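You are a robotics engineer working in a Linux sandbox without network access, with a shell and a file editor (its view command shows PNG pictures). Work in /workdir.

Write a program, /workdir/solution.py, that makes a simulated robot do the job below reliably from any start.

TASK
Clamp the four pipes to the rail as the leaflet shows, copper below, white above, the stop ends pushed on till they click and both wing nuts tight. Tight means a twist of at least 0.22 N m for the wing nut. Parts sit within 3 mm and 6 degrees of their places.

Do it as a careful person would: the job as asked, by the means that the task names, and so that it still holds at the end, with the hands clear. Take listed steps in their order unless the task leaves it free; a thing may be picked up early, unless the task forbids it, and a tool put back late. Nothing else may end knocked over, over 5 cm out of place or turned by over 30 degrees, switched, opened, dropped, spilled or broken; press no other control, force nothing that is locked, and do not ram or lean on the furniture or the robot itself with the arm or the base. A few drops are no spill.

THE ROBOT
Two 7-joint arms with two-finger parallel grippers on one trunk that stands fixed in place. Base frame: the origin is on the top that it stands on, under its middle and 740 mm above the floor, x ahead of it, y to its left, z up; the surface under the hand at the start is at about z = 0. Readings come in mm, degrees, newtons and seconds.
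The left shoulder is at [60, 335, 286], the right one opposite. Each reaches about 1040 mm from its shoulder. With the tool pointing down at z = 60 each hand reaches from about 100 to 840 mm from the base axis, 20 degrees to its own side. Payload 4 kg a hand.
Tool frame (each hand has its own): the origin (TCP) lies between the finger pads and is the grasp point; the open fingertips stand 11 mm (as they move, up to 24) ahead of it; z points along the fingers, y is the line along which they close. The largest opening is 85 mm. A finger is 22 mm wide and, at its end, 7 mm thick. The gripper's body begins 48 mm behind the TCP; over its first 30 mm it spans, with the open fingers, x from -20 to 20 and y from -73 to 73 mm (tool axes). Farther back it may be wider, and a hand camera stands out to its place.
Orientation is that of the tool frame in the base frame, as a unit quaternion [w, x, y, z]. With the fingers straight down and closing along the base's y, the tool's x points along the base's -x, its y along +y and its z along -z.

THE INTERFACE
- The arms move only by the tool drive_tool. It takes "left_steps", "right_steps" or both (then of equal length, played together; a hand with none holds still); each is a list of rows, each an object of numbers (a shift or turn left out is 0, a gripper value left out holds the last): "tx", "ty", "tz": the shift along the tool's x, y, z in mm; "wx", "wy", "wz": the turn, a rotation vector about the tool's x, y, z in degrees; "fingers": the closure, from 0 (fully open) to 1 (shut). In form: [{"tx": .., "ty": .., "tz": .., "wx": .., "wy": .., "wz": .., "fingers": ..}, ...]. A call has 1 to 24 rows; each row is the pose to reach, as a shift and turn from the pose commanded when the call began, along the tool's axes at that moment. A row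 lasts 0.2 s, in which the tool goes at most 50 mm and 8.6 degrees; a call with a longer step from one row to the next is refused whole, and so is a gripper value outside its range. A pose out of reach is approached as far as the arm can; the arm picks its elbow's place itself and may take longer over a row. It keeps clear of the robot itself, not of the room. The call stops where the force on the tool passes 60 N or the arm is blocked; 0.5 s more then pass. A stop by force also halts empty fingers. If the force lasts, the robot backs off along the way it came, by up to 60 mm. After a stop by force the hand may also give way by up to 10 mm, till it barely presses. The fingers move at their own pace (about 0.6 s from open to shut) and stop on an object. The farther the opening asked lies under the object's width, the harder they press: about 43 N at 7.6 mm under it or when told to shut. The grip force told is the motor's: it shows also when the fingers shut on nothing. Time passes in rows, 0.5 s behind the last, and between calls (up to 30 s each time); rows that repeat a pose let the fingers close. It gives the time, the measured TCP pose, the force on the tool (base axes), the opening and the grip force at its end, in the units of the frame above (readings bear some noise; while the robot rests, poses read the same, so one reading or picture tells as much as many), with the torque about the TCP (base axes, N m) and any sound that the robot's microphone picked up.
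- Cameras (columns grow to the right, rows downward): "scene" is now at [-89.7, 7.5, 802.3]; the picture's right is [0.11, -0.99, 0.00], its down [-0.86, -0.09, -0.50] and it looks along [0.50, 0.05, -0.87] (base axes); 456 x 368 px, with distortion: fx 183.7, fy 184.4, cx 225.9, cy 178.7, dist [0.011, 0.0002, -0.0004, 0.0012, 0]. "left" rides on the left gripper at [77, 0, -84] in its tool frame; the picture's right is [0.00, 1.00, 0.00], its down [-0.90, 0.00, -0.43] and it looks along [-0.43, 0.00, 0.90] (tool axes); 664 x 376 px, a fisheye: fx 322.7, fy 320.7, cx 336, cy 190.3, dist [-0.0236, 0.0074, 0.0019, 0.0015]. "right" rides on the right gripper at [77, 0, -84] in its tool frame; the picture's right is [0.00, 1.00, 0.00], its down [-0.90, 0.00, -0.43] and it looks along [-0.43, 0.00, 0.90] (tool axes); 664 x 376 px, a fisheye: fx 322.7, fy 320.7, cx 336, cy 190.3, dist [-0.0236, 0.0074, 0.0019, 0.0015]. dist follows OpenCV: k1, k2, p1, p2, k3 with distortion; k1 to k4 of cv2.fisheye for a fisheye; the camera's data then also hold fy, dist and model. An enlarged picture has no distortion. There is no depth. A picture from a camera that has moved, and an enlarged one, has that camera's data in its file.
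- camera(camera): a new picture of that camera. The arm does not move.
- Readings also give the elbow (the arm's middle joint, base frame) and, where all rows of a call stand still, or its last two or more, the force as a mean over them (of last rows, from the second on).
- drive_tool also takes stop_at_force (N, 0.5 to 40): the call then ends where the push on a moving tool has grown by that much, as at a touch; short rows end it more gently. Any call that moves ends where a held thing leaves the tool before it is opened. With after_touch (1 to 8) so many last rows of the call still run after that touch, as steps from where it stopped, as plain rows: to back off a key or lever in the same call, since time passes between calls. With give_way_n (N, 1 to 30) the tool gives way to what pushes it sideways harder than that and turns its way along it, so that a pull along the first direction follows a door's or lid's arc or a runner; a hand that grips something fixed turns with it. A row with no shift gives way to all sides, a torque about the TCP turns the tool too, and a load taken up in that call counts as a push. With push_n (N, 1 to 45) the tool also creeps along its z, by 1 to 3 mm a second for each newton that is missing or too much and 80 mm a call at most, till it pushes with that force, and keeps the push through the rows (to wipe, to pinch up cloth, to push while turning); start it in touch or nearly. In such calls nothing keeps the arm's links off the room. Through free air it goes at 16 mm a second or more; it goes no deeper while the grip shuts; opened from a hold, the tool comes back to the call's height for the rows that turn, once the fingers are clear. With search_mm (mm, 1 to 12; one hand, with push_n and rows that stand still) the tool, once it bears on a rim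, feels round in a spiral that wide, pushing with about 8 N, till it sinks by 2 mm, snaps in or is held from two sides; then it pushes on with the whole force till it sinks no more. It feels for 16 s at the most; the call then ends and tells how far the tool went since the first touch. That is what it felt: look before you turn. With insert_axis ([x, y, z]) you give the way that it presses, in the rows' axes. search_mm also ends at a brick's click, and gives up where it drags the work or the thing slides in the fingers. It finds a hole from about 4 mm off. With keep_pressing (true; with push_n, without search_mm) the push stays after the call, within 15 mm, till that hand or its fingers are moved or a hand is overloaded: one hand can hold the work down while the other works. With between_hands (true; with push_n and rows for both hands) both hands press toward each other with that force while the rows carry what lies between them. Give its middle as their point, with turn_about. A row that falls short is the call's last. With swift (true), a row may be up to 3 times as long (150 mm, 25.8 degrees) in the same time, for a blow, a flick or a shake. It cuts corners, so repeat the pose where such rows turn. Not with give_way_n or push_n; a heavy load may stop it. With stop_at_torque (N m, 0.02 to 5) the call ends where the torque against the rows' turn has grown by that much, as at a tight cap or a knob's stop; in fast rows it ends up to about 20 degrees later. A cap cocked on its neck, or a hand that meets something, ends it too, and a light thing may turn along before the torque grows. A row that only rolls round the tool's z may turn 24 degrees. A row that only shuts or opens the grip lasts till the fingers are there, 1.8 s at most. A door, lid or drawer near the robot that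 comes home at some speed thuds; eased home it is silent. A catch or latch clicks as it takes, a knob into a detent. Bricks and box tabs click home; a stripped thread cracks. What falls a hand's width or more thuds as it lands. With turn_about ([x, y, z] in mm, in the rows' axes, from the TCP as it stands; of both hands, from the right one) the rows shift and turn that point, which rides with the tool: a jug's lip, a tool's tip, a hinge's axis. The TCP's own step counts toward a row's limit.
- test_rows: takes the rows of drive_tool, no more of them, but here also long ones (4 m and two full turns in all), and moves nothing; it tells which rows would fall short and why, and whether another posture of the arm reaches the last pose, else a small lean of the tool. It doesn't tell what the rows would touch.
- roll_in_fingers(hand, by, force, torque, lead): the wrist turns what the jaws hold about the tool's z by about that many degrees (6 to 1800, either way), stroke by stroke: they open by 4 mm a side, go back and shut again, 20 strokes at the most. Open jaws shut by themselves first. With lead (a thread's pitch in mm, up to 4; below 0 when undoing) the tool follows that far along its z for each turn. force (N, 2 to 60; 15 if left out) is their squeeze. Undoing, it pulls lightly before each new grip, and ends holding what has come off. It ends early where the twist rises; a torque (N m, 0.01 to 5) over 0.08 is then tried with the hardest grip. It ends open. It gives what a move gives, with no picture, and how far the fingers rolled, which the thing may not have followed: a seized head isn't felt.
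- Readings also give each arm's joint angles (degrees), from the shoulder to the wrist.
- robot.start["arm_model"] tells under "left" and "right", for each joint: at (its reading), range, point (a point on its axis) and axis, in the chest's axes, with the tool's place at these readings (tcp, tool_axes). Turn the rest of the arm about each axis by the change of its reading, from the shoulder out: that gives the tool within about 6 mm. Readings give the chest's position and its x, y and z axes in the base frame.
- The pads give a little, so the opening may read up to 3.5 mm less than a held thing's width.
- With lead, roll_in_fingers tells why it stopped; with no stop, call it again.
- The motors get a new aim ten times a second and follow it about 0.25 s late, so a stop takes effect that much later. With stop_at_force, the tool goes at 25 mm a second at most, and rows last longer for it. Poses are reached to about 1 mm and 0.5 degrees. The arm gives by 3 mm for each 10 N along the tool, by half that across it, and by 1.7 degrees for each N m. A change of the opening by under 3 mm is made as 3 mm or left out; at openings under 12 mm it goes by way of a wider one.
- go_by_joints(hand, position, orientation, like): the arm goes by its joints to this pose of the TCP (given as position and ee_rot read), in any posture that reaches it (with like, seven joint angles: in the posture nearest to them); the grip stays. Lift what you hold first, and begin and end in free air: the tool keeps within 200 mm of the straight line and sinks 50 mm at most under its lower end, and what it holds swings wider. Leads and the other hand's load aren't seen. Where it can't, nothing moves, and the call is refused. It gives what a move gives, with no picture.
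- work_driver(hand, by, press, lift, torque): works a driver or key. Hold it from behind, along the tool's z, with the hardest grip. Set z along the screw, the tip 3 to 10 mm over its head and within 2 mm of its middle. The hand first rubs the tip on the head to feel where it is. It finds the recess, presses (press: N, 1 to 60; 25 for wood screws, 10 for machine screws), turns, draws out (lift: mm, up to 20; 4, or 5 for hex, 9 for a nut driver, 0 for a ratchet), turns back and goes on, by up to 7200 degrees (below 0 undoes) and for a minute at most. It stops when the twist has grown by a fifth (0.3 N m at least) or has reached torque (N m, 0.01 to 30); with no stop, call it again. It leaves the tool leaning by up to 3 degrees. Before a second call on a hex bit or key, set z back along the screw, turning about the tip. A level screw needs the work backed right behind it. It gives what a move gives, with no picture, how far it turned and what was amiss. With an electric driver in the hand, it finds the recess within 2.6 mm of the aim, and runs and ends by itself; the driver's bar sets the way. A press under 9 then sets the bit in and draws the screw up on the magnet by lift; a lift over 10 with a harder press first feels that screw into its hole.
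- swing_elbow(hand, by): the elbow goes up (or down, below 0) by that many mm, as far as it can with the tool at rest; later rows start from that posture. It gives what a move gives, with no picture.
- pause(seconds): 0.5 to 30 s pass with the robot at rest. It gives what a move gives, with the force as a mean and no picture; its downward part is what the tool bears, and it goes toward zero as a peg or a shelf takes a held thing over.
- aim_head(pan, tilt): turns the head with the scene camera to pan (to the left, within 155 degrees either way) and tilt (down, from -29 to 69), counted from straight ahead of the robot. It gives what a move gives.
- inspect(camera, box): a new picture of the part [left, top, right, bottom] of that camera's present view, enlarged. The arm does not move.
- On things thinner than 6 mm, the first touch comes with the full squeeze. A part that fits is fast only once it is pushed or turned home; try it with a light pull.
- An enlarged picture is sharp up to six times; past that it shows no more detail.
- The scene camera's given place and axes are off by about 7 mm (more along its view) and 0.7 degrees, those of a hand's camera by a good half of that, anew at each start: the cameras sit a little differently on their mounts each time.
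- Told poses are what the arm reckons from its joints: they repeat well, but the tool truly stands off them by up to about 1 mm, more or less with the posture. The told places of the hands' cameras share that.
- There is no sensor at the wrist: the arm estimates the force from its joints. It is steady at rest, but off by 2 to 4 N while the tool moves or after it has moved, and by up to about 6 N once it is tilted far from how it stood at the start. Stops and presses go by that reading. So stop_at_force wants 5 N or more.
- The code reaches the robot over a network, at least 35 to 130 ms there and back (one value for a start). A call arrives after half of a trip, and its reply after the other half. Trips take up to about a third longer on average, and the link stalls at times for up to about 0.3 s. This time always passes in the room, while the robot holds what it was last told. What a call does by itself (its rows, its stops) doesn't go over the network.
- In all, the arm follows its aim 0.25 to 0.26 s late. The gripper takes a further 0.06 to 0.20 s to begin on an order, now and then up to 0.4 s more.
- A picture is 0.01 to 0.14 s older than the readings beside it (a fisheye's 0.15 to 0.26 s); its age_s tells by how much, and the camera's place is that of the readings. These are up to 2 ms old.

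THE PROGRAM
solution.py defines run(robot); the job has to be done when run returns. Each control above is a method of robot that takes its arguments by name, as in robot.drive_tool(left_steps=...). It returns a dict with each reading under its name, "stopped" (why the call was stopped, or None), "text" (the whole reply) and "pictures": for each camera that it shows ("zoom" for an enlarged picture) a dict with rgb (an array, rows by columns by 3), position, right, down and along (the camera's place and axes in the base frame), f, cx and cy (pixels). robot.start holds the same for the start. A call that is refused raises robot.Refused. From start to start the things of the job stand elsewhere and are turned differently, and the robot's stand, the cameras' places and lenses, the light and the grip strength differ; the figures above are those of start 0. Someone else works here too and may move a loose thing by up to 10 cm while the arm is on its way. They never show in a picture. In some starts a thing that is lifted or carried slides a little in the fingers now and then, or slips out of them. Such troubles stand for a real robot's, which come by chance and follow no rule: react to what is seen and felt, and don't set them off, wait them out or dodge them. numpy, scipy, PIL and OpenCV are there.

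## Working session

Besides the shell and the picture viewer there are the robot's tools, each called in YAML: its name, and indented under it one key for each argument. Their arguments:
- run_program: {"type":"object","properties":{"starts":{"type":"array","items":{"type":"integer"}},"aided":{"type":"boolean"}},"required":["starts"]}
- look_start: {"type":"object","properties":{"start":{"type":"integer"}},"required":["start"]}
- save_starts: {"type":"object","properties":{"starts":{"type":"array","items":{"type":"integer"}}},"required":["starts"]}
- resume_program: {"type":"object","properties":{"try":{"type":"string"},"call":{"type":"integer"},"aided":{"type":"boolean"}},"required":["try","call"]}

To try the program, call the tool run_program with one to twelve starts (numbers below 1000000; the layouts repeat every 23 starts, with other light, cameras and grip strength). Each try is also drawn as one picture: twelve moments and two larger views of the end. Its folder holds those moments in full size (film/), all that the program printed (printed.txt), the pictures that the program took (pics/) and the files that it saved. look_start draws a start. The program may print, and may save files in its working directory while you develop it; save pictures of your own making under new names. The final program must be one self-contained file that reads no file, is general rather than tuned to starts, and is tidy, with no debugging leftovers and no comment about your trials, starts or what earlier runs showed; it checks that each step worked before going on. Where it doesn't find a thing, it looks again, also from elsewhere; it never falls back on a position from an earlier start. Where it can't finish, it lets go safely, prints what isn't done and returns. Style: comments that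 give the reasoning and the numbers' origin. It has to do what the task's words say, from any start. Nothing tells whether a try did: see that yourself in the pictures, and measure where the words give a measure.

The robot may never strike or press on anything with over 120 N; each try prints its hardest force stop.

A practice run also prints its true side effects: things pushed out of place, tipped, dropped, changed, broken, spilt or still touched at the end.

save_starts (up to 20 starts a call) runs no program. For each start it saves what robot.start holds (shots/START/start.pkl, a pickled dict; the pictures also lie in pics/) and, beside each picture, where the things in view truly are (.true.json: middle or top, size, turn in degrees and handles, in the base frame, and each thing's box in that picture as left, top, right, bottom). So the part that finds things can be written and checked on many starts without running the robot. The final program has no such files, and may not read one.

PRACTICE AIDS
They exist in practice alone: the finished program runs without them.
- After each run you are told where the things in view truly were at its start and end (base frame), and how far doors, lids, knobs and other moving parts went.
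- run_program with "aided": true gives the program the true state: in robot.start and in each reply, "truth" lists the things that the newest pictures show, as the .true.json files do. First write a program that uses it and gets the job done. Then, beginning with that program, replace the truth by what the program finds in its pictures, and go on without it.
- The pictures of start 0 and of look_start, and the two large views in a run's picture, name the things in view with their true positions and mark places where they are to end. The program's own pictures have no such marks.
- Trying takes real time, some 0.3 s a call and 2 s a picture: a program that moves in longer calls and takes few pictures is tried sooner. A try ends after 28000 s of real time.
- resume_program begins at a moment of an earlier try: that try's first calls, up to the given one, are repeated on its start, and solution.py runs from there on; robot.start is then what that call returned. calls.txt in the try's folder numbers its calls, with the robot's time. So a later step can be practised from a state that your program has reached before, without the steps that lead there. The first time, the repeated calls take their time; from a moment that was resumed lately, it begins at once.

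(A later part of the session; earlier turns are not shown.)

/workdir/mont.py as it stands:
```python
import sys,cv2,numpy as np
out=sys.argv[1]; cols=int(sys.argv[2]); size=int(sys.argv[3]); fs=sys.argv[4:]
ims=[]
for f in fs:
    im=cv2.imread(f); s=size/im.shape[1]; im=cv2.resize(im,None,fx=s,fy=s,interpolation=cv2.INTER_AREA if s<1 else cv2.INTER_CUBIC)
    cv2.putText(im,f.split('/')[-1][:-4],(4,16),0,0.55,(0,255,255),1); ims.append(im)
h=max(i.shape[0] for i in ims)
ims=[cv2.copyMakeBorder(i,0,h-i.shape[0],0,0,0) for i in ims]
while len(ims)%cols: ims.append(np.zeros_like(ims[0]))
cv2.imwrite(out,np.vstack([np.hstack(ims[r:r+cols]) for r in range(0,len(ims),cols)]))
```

```bash
cd /workdir && grep -n -A22 "SAVED 10" runs/050_start185/log.txt | cut -c1-170; ls runs/050_start185 | grep -E "fit_04[6-9].*jpg" | tr '\n' ' '; grep -A8 "630 1196s\] SETBACK" runs/050_start186/log.txt | cut -c1-150; grep -B4 "280.0 22" runs/050_start186/log.txt | cut -c1-170;  grep -A3 "280.0 22" runs/050_start186/log.txt | cut -c1-170
```

```text
157:SAVED 10 call 395 cpu 158 wall 994
158-[400 710s] examine stop end 0.93 [ -0.    -0.78  -2.55 -98.35   0.     0.  ]
159-[400 710s] pick left stop end 8.4 [287.8  -86.82  25.3 ] [15.46 45.  ] 50 False
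160-[404 721s]   short -0.2 [ 0.7 -1.4  1.5]
161-[406 723s] set down 5.9 [ 310. -160.   15.] [-180.  -45.]
162-[407 723s]   carry 107.0 7
163-[410 732s] in hand stop end 0.97 [-0.68  0.02 -0.28  0.    0.49 -0.  ] 30
164-[412 737s]   short -0.95 [ 1.3 -0.9 -0.7]
165-[417 742s] examine stop end 0.96 [ 0.22  9.03 -0.   -0.    0.    0.14]
166-[417 742s] pick left stop end 1.01 [ 309.78 -169.03   27.93] [-179.86    0.  ] 50 True
167-[421 749s]   short -0.53 [-1.2  1.1  1.6]
168-[424 751s]   carry 167.0 5
169-[426 754s] in hand stop end 0.89 [-0.91  0.11  0.26 -0.   -0.1   0.  ] 30
170-[432 764s] in hand stop end 0.9 [-0.49  0.06  0.66 -0.   -0.02  0.  ] 30
171-[436 772s]   mouth [0. 0.] -0.5 [-0.4  2.7  1.9]
172-[438 775s]   push -180.59 3.74 1.33 [-2.16 -0.57 -0.21  0.11 -0.04  0.  ] [ 1.56 -0.14 -0.11  0.01  0.    0.11] None None
173-[439 776s]   push -179.39 5.86 4.38 [-2.16 -0.56 -0.21  0.17 -0.19  0.  ] [ 2.14 -0.06 -0.5   0.04  0.11 -0.  ] None None
174-[440 777s]   push -177.48 6.7 6.43 [-1.53 -0.05  0.1   0.23 -0.34  0.  ] [ 2.72  0.22 -0.48  0.05  0.11  0.1 ] None None
175-[441 778s]   push -174.09 8.9 9.26 [-1.74 -0.19 -0.   -0.26 -0.02 -0.  ] [ 1.53 -0.06 -0.82  0.09  0.21 -0.01] None None
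176-[442 779s]   push -172.82 13.42 10.46 [-2.51 -0.26 -0.01 -0.15 -0.06 -0.  ] [ 1.78  0.01 -0.55  0.24  0.02 -0.17] None None
177-[443 780s]   push -172.18 15.69 11.8 [-2.45  0.18 -0.41  0.13 -0.3   0.11] [ 2.7   0.08 -0.58  0.39  0.09 -0.18] None None
178-[444 781s]   push -171.19 19.15 17.1 [-2.8  -0.18  0.09  0.08 -0.41  0.15] [ 2.93  0.44 -0.5  -0.19  0.09  0.27] None None
179-[445 782s]   push -170.91 24.17 20.14 [-3.5  -0.25  0.19  0.19 -0.45  0.15] [ 3.08  0.23 -0.93 -0.05  0.15  0.22] None None
fit_0460.jpg fit_0471.jpg fit_0474.jpg fit_0483.jpg fit_0495.jpg fit_0498.jpg [630 1196s] SETBACK the cover came to rest -4 mm off its height
[633 1199s] set down 4.97 [400.  50.   2.] [-150.     -3.84]
[634 1199s]   carry 188.0 8
[636 1202s] in hand cover 0.95 [-1.1  -0.44  0.85  0.   -0.13 -0.  ] 30
[638 1208s]   short -1.03 [-3.3  0.3  2.7]
[646 1218s] review cover 0.42 0.06 [ 0.76 -1.74  0.1   0.46 -0.11 -1.66]
[650 1232s] examine cover 1.0 [-0.43 -2.33  0.   -0.    0.    0.2 ]
[650 1232s] pick right cover 4.02 [227.97 175.71  32.93] [-160.86    0.  ] 50 True
[655 1249s]   short -0.53 [-3.1 -1.5  0.7]
[803 1500s] examine wing nut 0.97 [ 3.88  0.54 -2.21  0.74 -6.48  6.74]
[803 1500s] pick left wing nut 7.31 [ 309.96 -205.21   24.87] [37.88 15.  ] 52 False
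[808 1510s]   short -0.27 [ 2.  -0.1  1. ]
[811 1513s] set down 8.44 [ 310.  -280.     8.3] [-210.  -60.]
[812 1513s]   carry 280.0 22
[812 1513s]   carry 280.0 22
[815 1526s] in hand wing nut 0.96 [-0.7   0.24  0.24  0.   -1.81 -0.  ] 42
[817 1531s]   short -0.06 [ 3.5 -1.   1.7]
[822 1539s] examine wing nut 0.96 [  -0.54    2.84    0.     -0.      0.   -177.65]
```

```bash
cd /workdir && R=runs/050_start185; sed -n 183,205p $R/log.txt | cut -c1-150; python mont.py m.png 5 380 $R/fit_0471.jpg $R/fit_0474.jpg $R/fit_0483.jpg $R/fit_0495.jpg $R/fit_0498.jpg; sed -n 478,488p $R/calls.txt
```

```text
[460 803s] review stop end 0.78 1.0 [-1.01 -1.12 -0.    0.    0.   -0.11]
[460 803s] review white pipe 0.77 0.9 [-1.95 -0.93 -0.    0.   -0.    0.  ]
[471 820s] review stop end 0.78 1.0 [ 0.77 -0.56 -0.    0.    0.   -0.12]
[471 820s] review white pipe 0.71 0.9 [ 0.02 -0.28 -0.   -0.   -0.   -0.05]
SAVED 11 call 471 cpu 175 wall 1181
[474 824s] examine stop end 1.0 [ 0.75  1.96  0.   -0.    0.    0.33]
[474 824s] pick right stop end 12.37 [ 488.68 -281.64   30.83] [-150.33    0.  ] 48 False
[478 830s]   short 0.07 [ 0.9 -1.7  2.7]
[480 833s] set down 8.36 [ 430.  -280.    14.8] [-210.   -0.]
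[481 833s]   carry 91.0 3
[483 842s] in hand stop end 0.95 [-0.19 -0.04  0.09  0.   -0.06 -0.  ] 28
Setback: the stop end slipped out of the right hand.
[485 846s] SETBACK the stop end slipped out of the right hand
[495 858s] review stop end 0.24 0.91 [-6.04 -0.34 -0.   -0.    0.    0.18]
[495 858s] review white pipe 0.78 0.91 [-0.07 -0.11  0.    0.    0.   -0.08]
[498 863s] examine stop end 1.0 [-0.13 -0.25 -0.   -0.   -0.    0.29]
[498 863s] pick right stop end 12.88 [ 442.   -285.79   31.04] [-196.97    0.  ] 48 False
[502 870s]   short 0.16 [ 0.8 -0.8  0.6]
[504 872s] set down 7.45 [ 430. -280.   15.] [-210.   -0.]
[505 872s]   carry 91.0 1
[507 879s] in hand stop end 0.95 [-0.2   0.04  2.63  0.   -0.06 -0.  ] 28
[510 886s]   short 1.79 [ 0.2 -0.2  1. ]
[518 901s] examine stop end 0.96 [-1.93  1.85  0.    0.    0.   -0.02]
478 830.4 s drive_tool
479 832.1 s drive_tool
480 833.3 s drive_tool
481 839.5 s test_rows
482 842.0 s drive_tool
483 842.1 s inspect
484 843.6 s drive_tool
485 845.6 s drive_tool
486 846.4 s drive_tool
487 847.4 s drive_tool
488 848.5 s drive_tool
```

View /workdir/m.png

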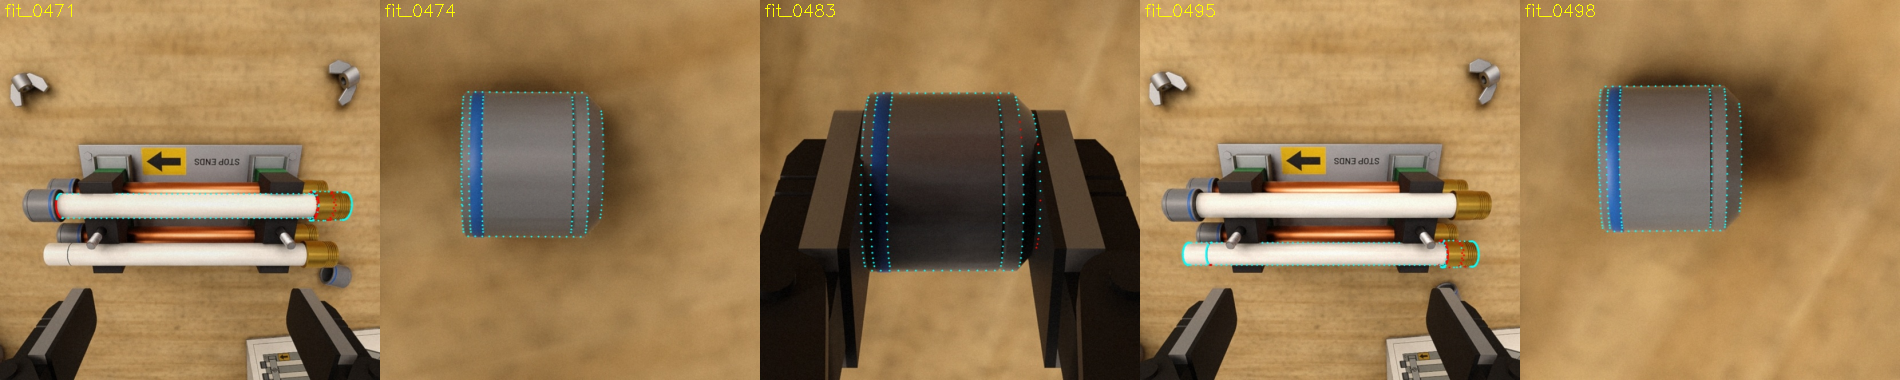

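```bash
cd /workdir && for f in runs/04[78]_*/printed.txt; do echo -n "$(grep -c 'set down' $f) "; done; echo; for s in 185 186 187 188; do echo == $s; grep -E "\] (pick|set down|clear)|SETBACK" runs/050_start$s/log.txt | grep -vE "pick right (green|black|copper|white|cover).*True" | sed 's/  */ /g; s/\.[0-9]*//g' | cut -d' ' -f3- | tr '\n' ';' | sed 's/;set down/ ->/g; s/pick //g; s/stop end/S/g; s/wing nut/N/g; s/False//g; s/True/FIT/g' | tr ';' '\n' | cut -c1-130; done
```

```text
6 7 7 6 6 8 7 7 9 7 7 6 6 7 
== 185
clear S [-160 50 14] 0
right S 6 [ 497 -237 25 ] [-258 45 ] 50  -> 13 [ 490 -280 14] [-60 -45]
right S 6 [523 29 25 ] [-250 45 ] 50  -> 5 [520 20 15] [-240 -45]
left S 1 [528 27 27] [-240 0 ] 50 FIT
right S 6 [490 76 25 ] [-258 45 ] 50  -> 5 [490 80 14] [-240 -45]
left S 3 [486 79 27] [-240 0] 50 FIT
left black clamp 0 [ 211 -155 45] [22 0 ] 50 FIT
left black clamp 3 [-38 222 48] [29 30 ] 50 FIT
left S 8 [287 -86 25 ] [15 45 ] 50  -> 5 [ 310 -160 15] [-180 -45]
left S 1 [ 309 -169 27] [-179 0 ] 50 FIT
right S 12 [ 488 -281 30] [-150 0 ] 48  -> 8 [ 430 -280 14] [-210 -0]
SETBACK the S slipped out of the right hand
right S 12 [ 442 -285 31] [-196 0 ] 48  -> 7 [ 430 -280 15] [-210 -0]
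left S 5 [ 432 -279 27] [-120 0 ] 50 FIT
left N 9 [387 125 23] [70 0 ] 52  -> 6 [430 110 8] [ 30 -60]
left N 2 [434 113 27] [-240 0 ] 38 FIT
left N 8 [612 -90 25] [-14 15 ] 52  -> 5 [610 -70 8] [ 60 -60]
left N 2 [611 -67 27] [-209 0 ] 38 FIT
SETBACK the N slipped out of the left hand
left N 2 [610 -66 27] [-235 0] 38 FIT
== 186
clear S [-164 -21 14] 0
right S 7 [ 546 -261 25 ] [-92 -45 ] 50  -> 12 [ 610 -130 15] [-60 45]
clear black clamp [172 77 22] 0
left black clamp 12 [235 -81 37] [-258 0 ] 50  -> 8 [ 160 -130 22] [90 -0]
left S 5 [ 608 -126 29] [-239 -15 ] 50 FIT
right S 6 [482 -27 25 ] [-210 45 ] 50  -> 6 [400 50 14] [-210 -45]
left S 3 [399 51 27] [-210 0 ] 50 FIT
left black clamp 0 [ 159 -130 45] [-269 0 ] 50 FIT
right S 6 [ 352 -272 25 ] [-237 45 ] 50  -> 10 [ 190 -160 14] [-240 -45]
left S 1 [ 191 -157 27] [-239 0 ] 50 FIT
right S 6 [ 750 -145 25 ] [-56 45 ] 50  -> 9 [610 -70 15] [-90 -45]
left S 2 [612 -69 27] [-89 0 ] 50 FIT
SETBACK the cover came to rest -4 mm off its height -> 4 [400 50 2] [-150 -3]
right N 8 [194 234 22] [-3 0 ] 52  -> 7 [160 50 8] [ 0 -60]
right N 2 [167 50 27] [-88 0 ] 38 FIT
left N 7 [ 309 -205 24] [37 15 ] 52  -> 8 [ 310 -280 8] [-210 -60]
left N 2 [ 307 -279 27] [-117 0 ] 38 FIT
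== 187
clear black clamp [191 -7 22] 0
right black clamp 13 [144 -2 39] [-105 15 ] 50  -> 10 [250 80 22] [-120 15]
clear S [-154 73 14] 0
right S 7 [ 338 -320 25 ] [-246 45] 50  -> 14 [ 430 -130 14] [-240 -45]
left S 1 [ 426 -131 27] [-240 0 ] 50 FIT
right S 6 [377 -57 25 ] [-233 45 ] 50  -> 7 [370 -40 14] [-240 -45]
left S 3 [370 -39 27] [-239 0 ] 50 FIT
left black clamp 3 [-156 34 47] [-246 -15 ] 50 FIT
right S 6 [291 3 25 ] [-175 45 ] 50  -> 6 [310 20 15] [-210 -45]
left S 1 [307 16 27] [-210 0 ] 50 FIT
right S 6 [ 583 -130 25 ] [-65 45 ] 50  -> 10 [400 -70 15] [-240 -45]
left S 2 [400 -69 27] [-239 0 ] 50 FIT
SETBACK the right arm has no way to [221 -83 173] -> 4 [190 110 10] [-150 30]
right N 6 [ 476 -124 24] [-27 45 ] 52  -> 6 [ 460 -130 8] [-60 -45]
right N 2 [ 460 -129 27] [-150 0 ] 38 FIT
left N 14 [ 47 -112 23 ] [-84 0 ] 52  -> 12 [190 110 8] [ 0 -60]
right N 2 [198 109 27] [-92 0 ] 38 FIT
== 188
SETBACK the right hand closed to 0 mm instead of 30
SETBACK the green clamp half slipped out of the right hand
left green clamp half 3 [257 357 33] [-157 30 ] 50 FIT
right green clamp half 12 [503 5 25 ] [-230 45 ] 50  -> 7 [520 20 47] [-240 -45]
right green clamp half 6 [528 5 55] [-239 45 ] 50  -> 5 [520 20 10] [-240 -45]
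clear N [-148 -37 8] 0
right N 22 [ 547 -165 27] [-92 -30] 41  -> 9 [580 -70 8] [-30 -33]
clear black clamp [174 72 22] 0
right black clamp 12 [242 -4 37] [-148 0 ] 50  -> 9 [220 80 22] [-180 0]
right S 6 [ 351 -204 25 ] [-247 45 ] 50  -> 8 [ 310 -220 14] [-30 -45]
left S 1 [ 307 -227 27] [-29 0 ] 50 FIT
right S 6 [577 68 25 ] [-32 45 ] 50  -> 7 [520 50 15] [-60 -45]
left S 4 [516 48 27] [-59 0 ] 50 FIT
SETBACK the black clamp slipped out of the right hand
SETBACK the white pipe slipped out of the right hand
right S 6 [609 20 25 ] [-34 45 ] 50  -> 6 [520 20 15] [-240 -45]
left S 1 [527 25 27] [-240 0 ] 50 FIT
right S 6 [649 -32 25 ] [-212 -45 ] 50  -> 8 [520 20 14] [-60 45]
left S 2 [524 23 27] [-240 0 ] 50 FIT
right N 8 [580 -59 27] [-121 0 ] 52  -> 5 [580 -40 8] [-60 -60]
right N 2 [582 -45 27] [-162 0 ] 38 FIT
right N 8 [483 174 25] [-17 15] 52  -> 5 [430 140 8] [-60 -60]
right N 2 [431 137 27] [-150 0 ] 38 FIT
SETBACK the N slipped out of the right hand
right N 2 [497 111 27] [-224 0 ] 38 FIT
```

run_program:
  starts: [23000,23005,23006,23007,23008,23009,23010]

```text
start 23000: the program ran to its end; ended at 1519 s after 848 calls; force stops 0; side effects: none; picture: runs/051_start23000/film.png
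truly, at the start (base frame, mm): green clamp half middle [205.0, 333.0, 10.0], turned 32.0 degrees; black middle clamp middle [217.0, -49.0, 22.0], turned 135.0 degrees; green clamp half middle [130.0, 1.0, 10.0], turned 160.0 degrees; clamp cover plate middle [318.0, 222.0, 16.0], turned 112.0 degrees; green clamp half middle [233.0, 76.0, 10.0], turned 139.0 degrees; black middle clamp middle [279.0, -191.0, 22.0], turned 153.0 degrees; green clamp half middle [107.0, 99.0, 10.0], turned 121.0 degrees; clamp cover plate middle [293.0, 285.0, 16.0], turned 112.0 degrees; copper pipe length middle [592.0, -220.0, 25.0], turned 161.0 degrees; copper pipe length middle [649.0, -239.0, 25.0], turned 161.0 degrees; white pipe length middle [706.0, -259.0, 25.0], turned 161.0 degrees; white pipe length middle [762.0, -278.0, 25.0], turned 161.0 degrees; wing nut middle [456.0, 177.0, 9.0], turned 128.0 degrees; wing nut middle [532.0, -48.0, 9.0], turned 58.0 degrees; pipe stop end middle [437.0, 79.0, 14.0], turned -179.0 degrees; pipe stop end middle [542.0, 88.0, 14.0], turned 120.0 degrees
truly, at the end (base frame, mm): green clamp half middle [357.0, -18.0, 32.0], turned 135.0 degrees; black middle clamp middle [477.0, -138.0, 64.0], turned 135.0 degrees; green clamp half middle [356.0, -18.0, 96.0], turned 135.0 degrees; clamp cover plate middle [478.0, -138.0, 108.0], turned -45.0 degrees; green clamp half middle [477.0, -138.0, 32.0], turned 135.0 degrees; black middle clamp middle [357.0, -18.0, 64.0], turned 135.0 degrees; green clamp half middle [477.0, -138.0, 96.0], turned 135.0 degrees; clamp cover plate middle [357.0, -17.0, 108.0], turned 135.0 degrees; copper pipe length middle [435.0, -60.0, 42.0], turned 45.0 degrees; copper pipe length middle [400.0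, -95.0, 42.0], turned 45.0 degrees; white pipe length middle [435.0, -60.0, 86.0], turned 45.0 degrees; white pipe length middle [399.0, -96.0, 86.0], turned 45.0 degrees; wing nut middle [477.0, -138.0, 121.0], turned 159.0 degrees; wing nut middle [357.0, -18.0, 121.0], turned -89.0 degrees; pipe stop end middle [342.0, 33.0, 42.0], turned -135.0 degrees; pipe stop end middle [307.0, -2.0, 42.0], turned -135.0 degrees
172 Setback: the left hand closed to 0 mm instead of 30.
848 [848 1519s] DONE

start 23005: the program ran to its end; ended at 1453 s after 841 calls; force stops 0; side effects: none; picture: runs/051_start23005/film.png
truly, at the start (base frame, mm): green clamp half middle [522.0, 95.0, 10.0], turned -42.0 degrees; black middle clamp middle [356.0, 82.0, 22.0], turned -47.0 degrees; green clamp half middle [162.0, 35.0, 10.0], turned 94.0 degrees; clamp cover plate middle [243.0, 219.0, 16.0], turned 112.0 degrees; green clamp half middle [296.0, 142.0, 10.0], turned 112.0 degrees; black middle clamp middle [372.0, 270.0, 22.0], turned -171.0 degrees; green clamp half middle [62.0, 120.0, 10.0], turned 154.0 degrees; clamp cover plate middle [218.0, 283.0, 16.0], turned 112.0 degrees; copper pipe length middle [675.0, -241.0, 25.0], turned 154.0 degrees; copper pipe length middle [729.0, -268.0, 25.0], turned 154.0 degrees; white pipe length middle [783.0, -295.0, 25.0], turned 154.0 degrees; white pipe length middle [837.0, -321.0, 25.0], turned 154.0 degrees; wing nut middle [606.0, -24.0, 9.0], turned 163.0 degrees; wing nut middle [335.0, -35.0, 9.0], turned 29.0 degrees; pipe stop end middle [491.0, -12.0, 14.0], turned 73.0 degrees; pipe stop end middle [267.0, -99.0, 14.0], turned 11.0 degrees
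truly, at the end (base frame, mm): green clamp half middle [513.0, -173.0, 32.0], turned -45.0 degrees; black middle clamp middle [513.0, -173.0, 64.0], turned -45.0 degrees; green clamp half middle [512.0, -173.0, 96.0], turned 135.0 degrees; clamp cover plate middle [513.0, -172.0, 108.0], turned 135.0 degrees; green clamp half middle [393.0, -53.0, 32.0], turned -45.0 degrees; black middle clamp middle [393.0, -53.0, 64.0], turned 135.0 degrees; green clamp half middle [394.0, -53.0, 96.0], turned 135.0 degrees; clamp cover plate middle [394.0, -53.0, 108.0], turned 135.0 degrees; copper pipe length middle [470.0, -95.0, 42.0], turned 45.0 degrees; copper pipe length middle [435.0, -130.0, 42.0], turned 45.0 degrees; white pipe length middle [471.0, -95.0, 86.0], turned 45.0 degrees; white pipe length middle [436.0, -131.0, 86.0], turned 45.0 degrees; wing nut middle [392.0, -53.0, 121.0], turned -102.0 degrees; wing nut middle [513.0, -173.0, 121.0], turned -139.0 degrees; pipe stop end middle [377.0, -2.0, 86.0], turned 43.0 degrees; pipe stop end middle [377.0, -2.0, 42.0], turned -135.0 degrees
841 [841 1453s] DONE

start 23006: the program ran to its end; ended at 1463 s after 828 calls; force stops 0; side effects: none; picture: runs/051_start23006/film.png
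truly, at the start (base frame, mm): green clamp half middle [30.0, 174.0, 10.0], turned -47.0 degrees; black middle clamp middle [263.0, 28.0, 22.0], turned -143.0 degrees; green clamp half middle [131.0, -40.0, 10.0], turned 151.0 degrees; clamp cover plate middle [292.0, 123.0, 16.0], turned 105.0 degrees; green clamp half middle [419.0, 61.0, 10.0], turned -47.0 degrees; black middle clamp middle [342.0, -245.0, 22.0], turned -113.0 degrees; green clamp half middle [135.0, 80.0, 10.0], turned 135.0 degrees; clamp cover plate middle [274.0, 189.0, 16.0], turned 105.0 degrees; copper pipe length middle [577.0, -300.0, 25.0], turned 135.0 degrees; copper pipe length middle [620.0, -343.0, 25.0], turned 135.0 degrees; white pipe length middle [662.0, -385.0, 25.0], turned 135.0 degrees; white pipe length middle [704.0, -428.0, 25.0], turned 135.0 degrees; wing nut middle [426.0, 154.0, 9.0], turned -45.0 degrees; wing nut middle [325.0, 51.0, 9.0], turned 102.0 degrees; pipe stop end middle [388.0, -320.0, 14.0], turned 57.0 degrees; pipe stop end middle [314.0, -46.0, 14.0], turned 114.0 degrees
truly, at the end (base frame, mm): green clamp half middle [357.0, -89.0, 32.0], turned 135.0 degrees; black middle clamp middle [478.0, -209.0, 64.0], turned 135.0 degrees; green clamp half middle [357.0, -89.0, 96.0], turned 135.0 degrees; clamp cover plate middle [477.0, -209.0, 108.0], turned -46.0 degrees; green clamp half middle [478.0, -209.0, 32.0], turned -45.0 degrees; black middle clamp middle [357.0, -89.0, 64.0], turned -45.0 degrees; green clamp half middle [477.0, -209.0, 96.0], turned 135.0 degrees; clamp cover plate middle [358.0, -89.0, 108.0], turned 135.0 degrees; copper pipe length middle [435.0, -131.0, 42.0], turned 45.0 degrees; copper pipe length middle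 [399.0, -165.0, 42.0], turned 45.0 degrees; white pipe length middle [435.0, -131.0, 86.0], turned 45.0 degrees; white pipe length middle [399.0, -166.0, 86.0], turned 45.0 degrees; wing nut middle [357.0, -88.0, 121.0], turned 145.0 degrees; wing nut middle [477.0, -209.0, 121.0], turned -156.0 degrees; pipe stop end middle [306.0, -73.0, 86.0], turned 45.0 degrees; pipe stop end middle [341.0, -38.0, 86.0], turned 49.0 degrees
828 [828 1463s] DONE

start 23007: the program ran to its end; ended at 1720 s after 946 calls; force stops 0; side effects: none; picture: runs/051_start23007/film.png
truly, at the start (base frame, mm): green clamp half middle [310.0, -248.0, 10.0], turned -161.0 degrees; black middle clamp middle [240.0, -35.0, 22.0], turned 81.0 degrees; green clamp half middle [121.0, -2.0, 10.0], turned 157.0 degrees; clamp cover plate middle [262.0, 182.0, 16.0], turned 166.0 degrees; green clamp half middle [329.0, 96.0, 10.0], turned -68.0 degrees; black middle clamp middle [-26.0, 102.0, 22.0], turned -34.0 degrees; green clamp half middle [93.0, 83.0, 10.0], turned 126.0 degrees; clamp cover plate middle [196.0, 199.0, 16.0], turned 166.0 degrees; copper pipe length middle [629.0, -273.0, 25.0], turned 137.0 degrees; copper pipe length middle [672.0, -314.0, 25.0], turned 137.0 degrees; white pipe length middle [716.0, -355.0, 25.0], turned 137.0 degrees; white pipe length middle [759.0, -397.0, 25.0], turned 137.0 degrees; wing nut middle [463.0, -69.0, 9.0], turned -63.0 degrees; wing nut middle [180.0, -124.0, 9.0], turned -86.0 degrees; pipe stop end middle [485.0, -322.0, 14.0], turned -37.0 degrees; pipe stop end middle [568.0, -219.0, 14.0], turned -84.0 degrees
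truly, at the end (base frame, mm): green clamp half middle [358.0, -88.0, 32.0], turned 135.0 degrees; black middle clamp middle [477.0, -208.0, 64.0], turned 135.0 degrees; green clamp half middle [357.0, -88.0, 96.0], turned 135.0 degrees; clamp cover plate middle [476.0, -208.0, 108.0], turned 134.0 degrees; green clamp half middle [478.0, -208.0, 32.0], turned -45.0 degrees; black middle clamp middle [357.0, -88.0, 64.0], turned -45.0 degrees; green clamp half middle [477.0, -209.0, 96.0], turned 135.0 degrees; clamp cover plate middle [357.0, -88.0, 108.0], turned 135.0 degrees; copper pipe length middle [435.0, -130.0, 42.0], turned 45.0 degrees; copper pipe length middle [400.0, -166.0, 42.0], turned 45.0 degrees; white pipe length middle [435.0, -131.0, 86.0], turned 45.0 degrees; white pipe length middle [400.0, -166.0, 86.0], turned 45.0 degrees; wing nut middle [477.0, -209.0, 121.0], turned 22.0 degrees; wing nut middle [357.0, -88.0, 121.0], turned 1.0 degrees; pipe stop end middle [307.0, -73.0, 85.0], turned -135.0 degrees; pipe stop end middle [341.0, -37.0, 42.0], turned 45.0 degrees
297 Setback: the right hand closed to 0 mm instead of 30.
946 [946 1720s] DONE

start 23008: the program ran to its end; ended at 1559 s after 890 calls; force stops 0; side effects: none; picture: runs/051_start23008/film.png
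truly, at the start (base frame, mm): green clamp half middle [187.0, 349.0, 10.0], turned -64.0 degrees; black middle clamp middle [374.0, -298.0, 22.0], turned 157.0 degrees; green clamp half middle [181.0, -82.0, 10.0], turned 147.0 degrees; clamp cover plate middle [307.0, 149.0, 16.0], turned 112.0 degrees; green clamp half middle [116.0, 204.0, 10.0], turned -47.0 degrees; black middle clamp middle [320.0, 15.0, 22.0], turned -83.0 degrees; green clamp half middle [161.0, 9.0, 10.0], turned 121.0 degrees; clamp cover plate middle [282.0, 212.0, 16.0], turned 112.0 degrees; copper pipe length middle [685.0, -233.0, 25.0], turned 110.0 degrees; copper pipe length middle [706.0, -289.0, 25.0], turned 110.0 degrees; white pipe length middle [727.0, -345.0, 25.0], turned 110.0 degrees; white pipe length middle [748.0, -402.0, 25.0], turned 110.0 degrees; wing nut middle [541.0, -23.0, 9.0], turned 84.0 degrees; wing nut middle [500.0, -117.0, 9.0], turned -65.0 degrees; pipe stop end middle [566.0, -174.0, 14.0], turned -49.0 degrees; pipe stop end middle [513.0, -252.0, 14.0], turned -143.0 degrees
truly, at the end (base frame, mm): green clamp half middle [357.0, -89.0, 32.0], turned -45.0 degrees; black middle clamp middle [357.0, -88.0, 64.0], turned 135.0 degrees; green clamp half middle [477.0, -209.0, 96.0], turned 135.0 degrees; clamp cover plate middle [478.0, -209.0, 108.0], turned 135.0 degrees; green clamp half middle [478.0, -209.0, 32.0], turned 135.0 degrees; black middle clamp middle [478.0, -209.0, 64.0], turned 135.0 degrees; green clamp half middle [357.0, -88.0, 96.0], turned 135.0 degrees; clamp cover plate middle [357.0, -87.0, 108.0], turned -44.0 degrees; copper pipe length middle [434.0, -130.0, 42.0], turned 45.0 degrees; copper pipe length middle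 [399.0, -166.0, 42.0], turned 45.0 degrees; white pipe length middle [435.0, -131.0, 86.0], turned 45.0 degrees; white pipe length middle [400.0, -166.0, 86.0], turned 45.0 degrees; wing nut middle [357.0, -88.0, 121.0], turned -103.0 degrees; wing nut middle [477.0, -209.0, 121.0], turned -114.0 degrees; pipe stop end middle [341.0, -37.0, 42.0], turned -135.0 degrees; pipe stop end middle [342.0, -38.0, 86.0], turned -135.0 degrees
179 [179 361s] STUCK
890 [890 1559s] DONE

start 23009: the program ran to its end; ended at 1542 s after 881 calls; force stops 0; side effects: none; picture: runs/051_start23009/film.png
truly, at the start (base frame, mm): green clamp half middle [269.0, 83.0, 10.0], turned 47.0 degrees; black middle clamp middle [224.0, -42.0, 22.0], turned -14.0 degrees; green clamp half middle [127.0, 42.0, 10.0], turned 147.0 degrees; clamp cover plate middle [310.0, 155.0, 16.0], turned 123.0 degrees; green clamp half middle [400.0, 118.0, 10.0], turned -141.0 degrees; black middle clamp middle [190.0, 23.0, 22.0], turned -43.0 degrees; green clamp half middle [114.0, 139.0, 10.0], turned 141.0 degrees; clamp cover plate middle [273.0, 212.0, 16.0], turned 123.0 degrees; copper pipe length middle [641.0, -266.0, 25.0], turned 144.0 degrees; copper pipe length middle [690.0, -301.0, 25.0], turned 144.0 degrees; white pipe length middle [739.0, -336.0, 25.0], turned 144.0 degrees; white pipe length middle [787.0, -372.0, 25.0], turned 144.0 degrees; wing nut middle [624.0, -58.0, 9.0], turned 173.0 degrees; wing nut middle [474.0, 34.0, 9.0], turned -173.0 degrees; pipe stop end middle [509.0, -76.0, 14.0], turned -118.0 degrees; pipe stop end middle [535.0, -15.0, 14.0], turned -125.0 degrees
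truly, at the end (base frame, mm): green clamp half middle [476.0, -209.0, 96.0], turned 135.0 degrees; black middle clamp middle [477.0, -209.0, 64.0], turned -45.0 degrees; green clamp half middle [357.0, -89.0, 96.0], turned 135.0 degrees; clamp cover plate middle [477.0, -209.0, 108.0], turned 135.0 degrees; green clamp half middle [477.0, -209.0, 32.0], turned -45.0 degrees; black middle clamp middle [357.0, -88.0, 64.0], turned -45.0 degrees; green clamp half middle [357.0, -88.0, 32.0], turned 135.0 degrees; clamp cover plate middle [358.0, -88.0, 108.0], turned 138.0 degrees; copper pipe length middle [435.0, -131.0, 42.0], turned 45.0 degrees; copper pipe length middle [399.0, -165.0, 42.0], turned 45.0 degrees; white pipe length middle [434.0, -131.0, 86.0], turned 45.0 degrees; white pipe length middle [399.0, -166.0, 86.0], turned 45.0 degrees; wing nut middle [357.0, -88.0, 121.0], turned -92.0 degrees; wing nut middle [477.0, -209.0, 121.0], turned 24.0 degrees; pipe stop end middle [306.0, -73.0, 86.0], turned 46.0 degrees; pipe stop end middle [341.0, -37.0, 86.0], turned 45.0 degrees
117 Setback: the green clamp half slipped out of the right hand.
568 Setback: the green clamp half slipped out of the right hand.
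881 [881 1542s] DONE

start 23010: the program ran to its end; ended at 1496 s after 850 calls; force stops 0; side effects: none; picture: runs/051_start23010/film.png
truly, at the start (base frame, mm): green clamp half middle [318.0, 81.0, 10.0], turned -180.0 degrees; black middle clamp middle [-8.0, 188.0, 22.0], turned 93.0 degrees; green clamp half middle [158.0, -89.0, 10.0], turned 143.0 degrees; clamp cover plate middle [218.0, 146.0, 16.0], turned 133.0 degrees; green clamp half middle [137.0, -26.0, 10.0], turned -54.0 degrees; black middle clamp middle [413.0, 157.0, 22.0], turned 56.0 degrees; green clamp half middle [94.0, 92.0, 10.0], turned 148.0 degrees; clamp cover plate middle [172.0, 196.0, 16.0], turned 133.0 degrees; copper pipe length middle [616.0, -340.0, 25.0], turned 155.0 degrees; copper pipe length middle [670.0, -366.0, 25.0], turned 155.0 degrees; white pipe length middle [724.0, -391.0, 25.0], turned 155.0 degrees; white pipe length middle [779.0, -417.0, 25.0], turned 155.0 degrees; wing nut middle [266.0, -112.0, 9.0], turned -20.0 degrees; wing nut middle [473.0, 13.0, 9.0], turned -116.0 degrees; pipe stop end middle [557.0, -81.0, 14.0], turned 7.0 degrees; pipe stop end middle [600.0, -129.0, 14.0], turned 16.0 degrees
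truly, at the end (base frame, mm): green clamp half middle [477.0, -209.0, 32.0], turned 135.0 degrees; black middle clamp middle [357.0, -89.0, 64.0], turned 135.0 degrees; green clamp half middle [478.0, -209.0, 96.0], turned 135.0 degrees; clamp cover plate middle [478.0, -209.0, 108.0], turned 135.0 degrees; green clamp half middle [358.0, -88.0, 32.0], turned -45.0 degrees; black middle clamp middle [478.0, -209.0, 64.0], turned 135.0 degrees; green clamp half middle [357.0, -88.0, 96.0], turned 135.0 degrees; clamp cover plate middle [358.0, -88.0, 108.0], turned 138.0 degrees; copper pipe length middle [435.0, -131.0, 42.0], turned 45.0 degrees; copper pipe length middle [399.0, -166.0, 42.0], turned 45.0 degrees; white pipe length middle [434.0, -130.0, 86.0], turned 45.0 degrees; white pipe length middle [400.0, -167.0, 86.0], turned 45.0 degrees; wing nut middle [477.0, -209.0, 121.0], turned -114.0 degrees; wing nut middle [357.0, -88.0, 121.0], turned 58.0 degrees; pipe stop end middle [306.0, -72.0, 42.0], turned 45.0 degrees; pipe stop end middle [341.0, -37.0, 86.0], turned -135.0 degrees
850 [850 1496s] DONE
```

```bash
cd /workdir; grep -B14 -A8 "STUCK" runs/051_start23008/log.txt | cut -c1-140; for s in 23009 23010; do echo == $s; grep -E "cover|seat" runs/051_start$s/log.txt | tail -9 | cut -c1-130; tail -12 runs/051_start$s/log.txt | cut -c1-130; done
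```

```text
[145 276s] set down 12.73 [ 250. -250.   15.] [-240.   45.]
[146 276s]   carry 165.0 13
[149 288s] in hand stop end 0.98 [ 0.47 -0.3  -0.11  0.    0.74  0.  ] 30
[151 293s]   short 0.61 [-0.1 -0.8 -1.6]
[153 295s] clear stop end [-123.18  -88.53   14.21] 0.66
[158 307s] examine stop end 0.94 [ -0.    -0.02  -2.39 175.57  -0.    -0.  ]
[158 307s] pick right stop end 11.67 [ 568.7 -163.4   25.3] [-105.96   45.  ] 42 False
[162 317s]   short 0.1 [ 1.4 -0.2 -0.3]
[164 320s] set down 12.1 [ 610.  -160.    14.8] [-240.  -45.]
[165 320s]   carry 86.0 6
[168 330s] in hand stop end 0.97 [-0.51 -0.23  0.1  -0.    1.    0.  ] 30
[170 334s]   short 0.51 [1.8 0.7 1.3]
[172 337s] clear wing nut [189.03 -19.45   9.03] 0.39
[176 349s] examine wing nut 0.56 [ 9.81 -1.35  3.78  4.92 86.56 -7.22]
[179 361s] STUCK
[179 361s] clear black clamp [184.57 -47.51  22.21] 0.82
[183 371s] examine black clamp 0.83 [-0.79 -0.57 -0.   -0.   -0.   -0.09]
[183 371s] pick right black clamp 12.33 [320.15  13.98  37.93] [-173.59    0.  ] 50 False
[189 385s]   short 0.37 [ 2.5 -1.3 -0.1]
[191 387s] set down 9.3 [400.  50.  22.] [-180.   -0.]
[192 387s]   carry 98.0 2
[194 393s] in hand black clamp 0.9 [-0.6  -0.31  0.11 -0.   -0.39  0.  ] 30
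[196 398s]   short 0.92 [ 0.9 -1.8  1.9]
== 23009
[621 1081s] pick right cover 3.43 [340.26 173.81  34.96] [-147.12   15.  ] 50 True
[630 1097s] in hand cover 0.97 [-1.41 -0.02  1.37 -0.   -0.71 -0.  ] 30
[633 1104s]   seat -1.68 [-0.2 -0.7  3.6]
[638 1108s] review cover 0.62 0.99 [-0.48  1.12 -0.22 -0.28 -0.02  0.36]
[641 1114s] examine cover 0.99 [ 1.39 -1.15 -0.    0.   -0.   -0.24]
[641 1114s] pick right cover 2.56 [299.73 229.16  32.93] [-147.17    0.  ] 50 True
[650 1128s] in hand cover 0.89 [-1.21  0.16  0.66  0.   -0.54 -0.  ] 30
[653 1134s]   seat -1.78 [-1.5 -1.   5.4]
[658 1138s] review cover 0.62 1.0 [ 0.29  0.33 -0.21 -0.18  0.08 -0.03]
[837 1457s]   stroke 0.0 111.4 4.31 3.58 18 [-2.  -5.3  1. ] [ 0.07 -0.33 -0.24] [ 69.  11. 532.]
[843 1468s]   stroke 0.0 111.3 3.11 2.96 18 [-2.5 -7.   2.1] [ 0.03 -0.28  0.01] [ 69.  12. 532.]
[849 1479s]   stroke 0.0 111.6 2.51 2.33 18 [ 0.  -6.6  0.2] [ 0.24 -0.23 -0.05] [ 70.  12. 531.]
[855 1491s]   stroke 0.0 111.7 1.71 1.71 18 [-1.2 -8.1  1.2] [ 0.23 -0.18  0.13] [ 71.  12. 531.]
[861 1504s]   stroke 0.0 53.6 1.61 1.08 18 [-2.8 -3.   3.5] [ 0.18 -0.2  -0.13] [ 188. -229.  674.]
[866 1516s]   stroke 0.0 32.3 0.41 0.55 18 [-1.6 -3.5  4.1] [ 0.31 -0.03  0.14] [ 338. -362.  600.]
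[871 1525s]   stroke 130.51 148.1 0.21 0.4 17 [-1.3  0.6  1.2] [-0.06 -0.13 -0.27] [ 452. -387.  429.]
[872 1526s]      126.51 [ 0.09 -0.51  0.38] -0.02
[873 1527s]      122.51 [ 0.23 -0.24  0.28] -0.02
[874 1528s]      118.51 [ 0.5  -0.28  0.55] -0.02
[875 1529s]      114.51 [ 0.11 -0.34  0.51] -0.02
[881 1542s] DONE
== 23010
[581 1009s] pick right cover 3.68 [243.34 169.29  34.96] [-137.48   15.  ] 50 True
[590 1025s] in hand cover 0.95 [ 0.55 -0.05  1.06 -0.   -0.21 -0.  ] 30
[593 1031s]   seat -1.6 [-1.2 -0.7  4.2]
[598 1036s] review cover 0.6 0.99 [-1.51 -0.33 -0.17 -0.2  -0.07  0.08]
[601 1041s] examine cover 1.0 [ -0.44   0.95   0.     0.    -0.   179.77]
[601 1041s] pick right cover 2.88 [193.96 216.96  32.93] [-137.46    0.  ] 50 True
[611 1055s] in hand cover 0.93 [-0.74  0.07  0.56  0.   -0.74 -0.  ] 30
[614 1061s]   seat -1.41 [-1.5  0.2  4.7]
[619 1066s] review cover 0.67 1.0 [ 0.28  0.51 -0.25 -0.41 -0.03 -0.15]
[794 1388s]   stroke 0.0 93.6 4.24 4.25 17 [-0.7 -5.6  0.2] [-0.03 -0.21 -0.1 ] [ 127. -144.  657.]
[800 1400s]   stroke 0.0 106.4 3.84 3.63 17 [ 0.2 -1.5  1. ] [ 0.26 -0.1  -0.07] [101. -94. 632.]
[806 1410s]   stroke 0.0 106.8 3.04 3.0 16 [ 0.6 -3.4  0.7] [ 0.07 -0.03 -0.12] [101. -93. 631.]
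[812 1420s]   stroke 0.0 106.5 2.54 2.38 16 [ 0.  -5.1 -1.2] [ 0.25 -0.22 -0.31] [ 99. -91. 630.]
[818 1430s]   stroke 0.0 107.1 2.14 1.75 16 [-1.1 -1.7 -0.1] [-0.01 -0.16 -0.01] [101. -91. 630.]
[824 1442s]   stroke 0.0 51.9 1.24 1.13 16 [-0.3 -2.6  1. ] [ 0.03 -0.09 -0.17] [ 233. -278.  666.]
[831 1459s]   stroke 0.0 83.3 0.44 0.5 16 [-0.6  0.1  1.4] [-0.22 -0.12 -0.19] [ 155. -182.  668.]
[838 1476s]   stroke 0.0 83.1 0.14 -0.12 16 [-0.2 -3.   0.2] [0.05 0.1  0.1 ] [ 156. -183.  669.]
[844 1488s]   stroke 110.09 176.3 -0.06 -0.37 17 [ 0.6  0.2 -0.5] [ 0.11  0.   -0.19] [ 195. -234.  673.]
[845 1488s]      106.09 [ 0.2  -0.25  0.44] -0.1
[846 1490s]      102.09 [0.15 0.08 0.41] -0.1
[850 1496s] DONE
```

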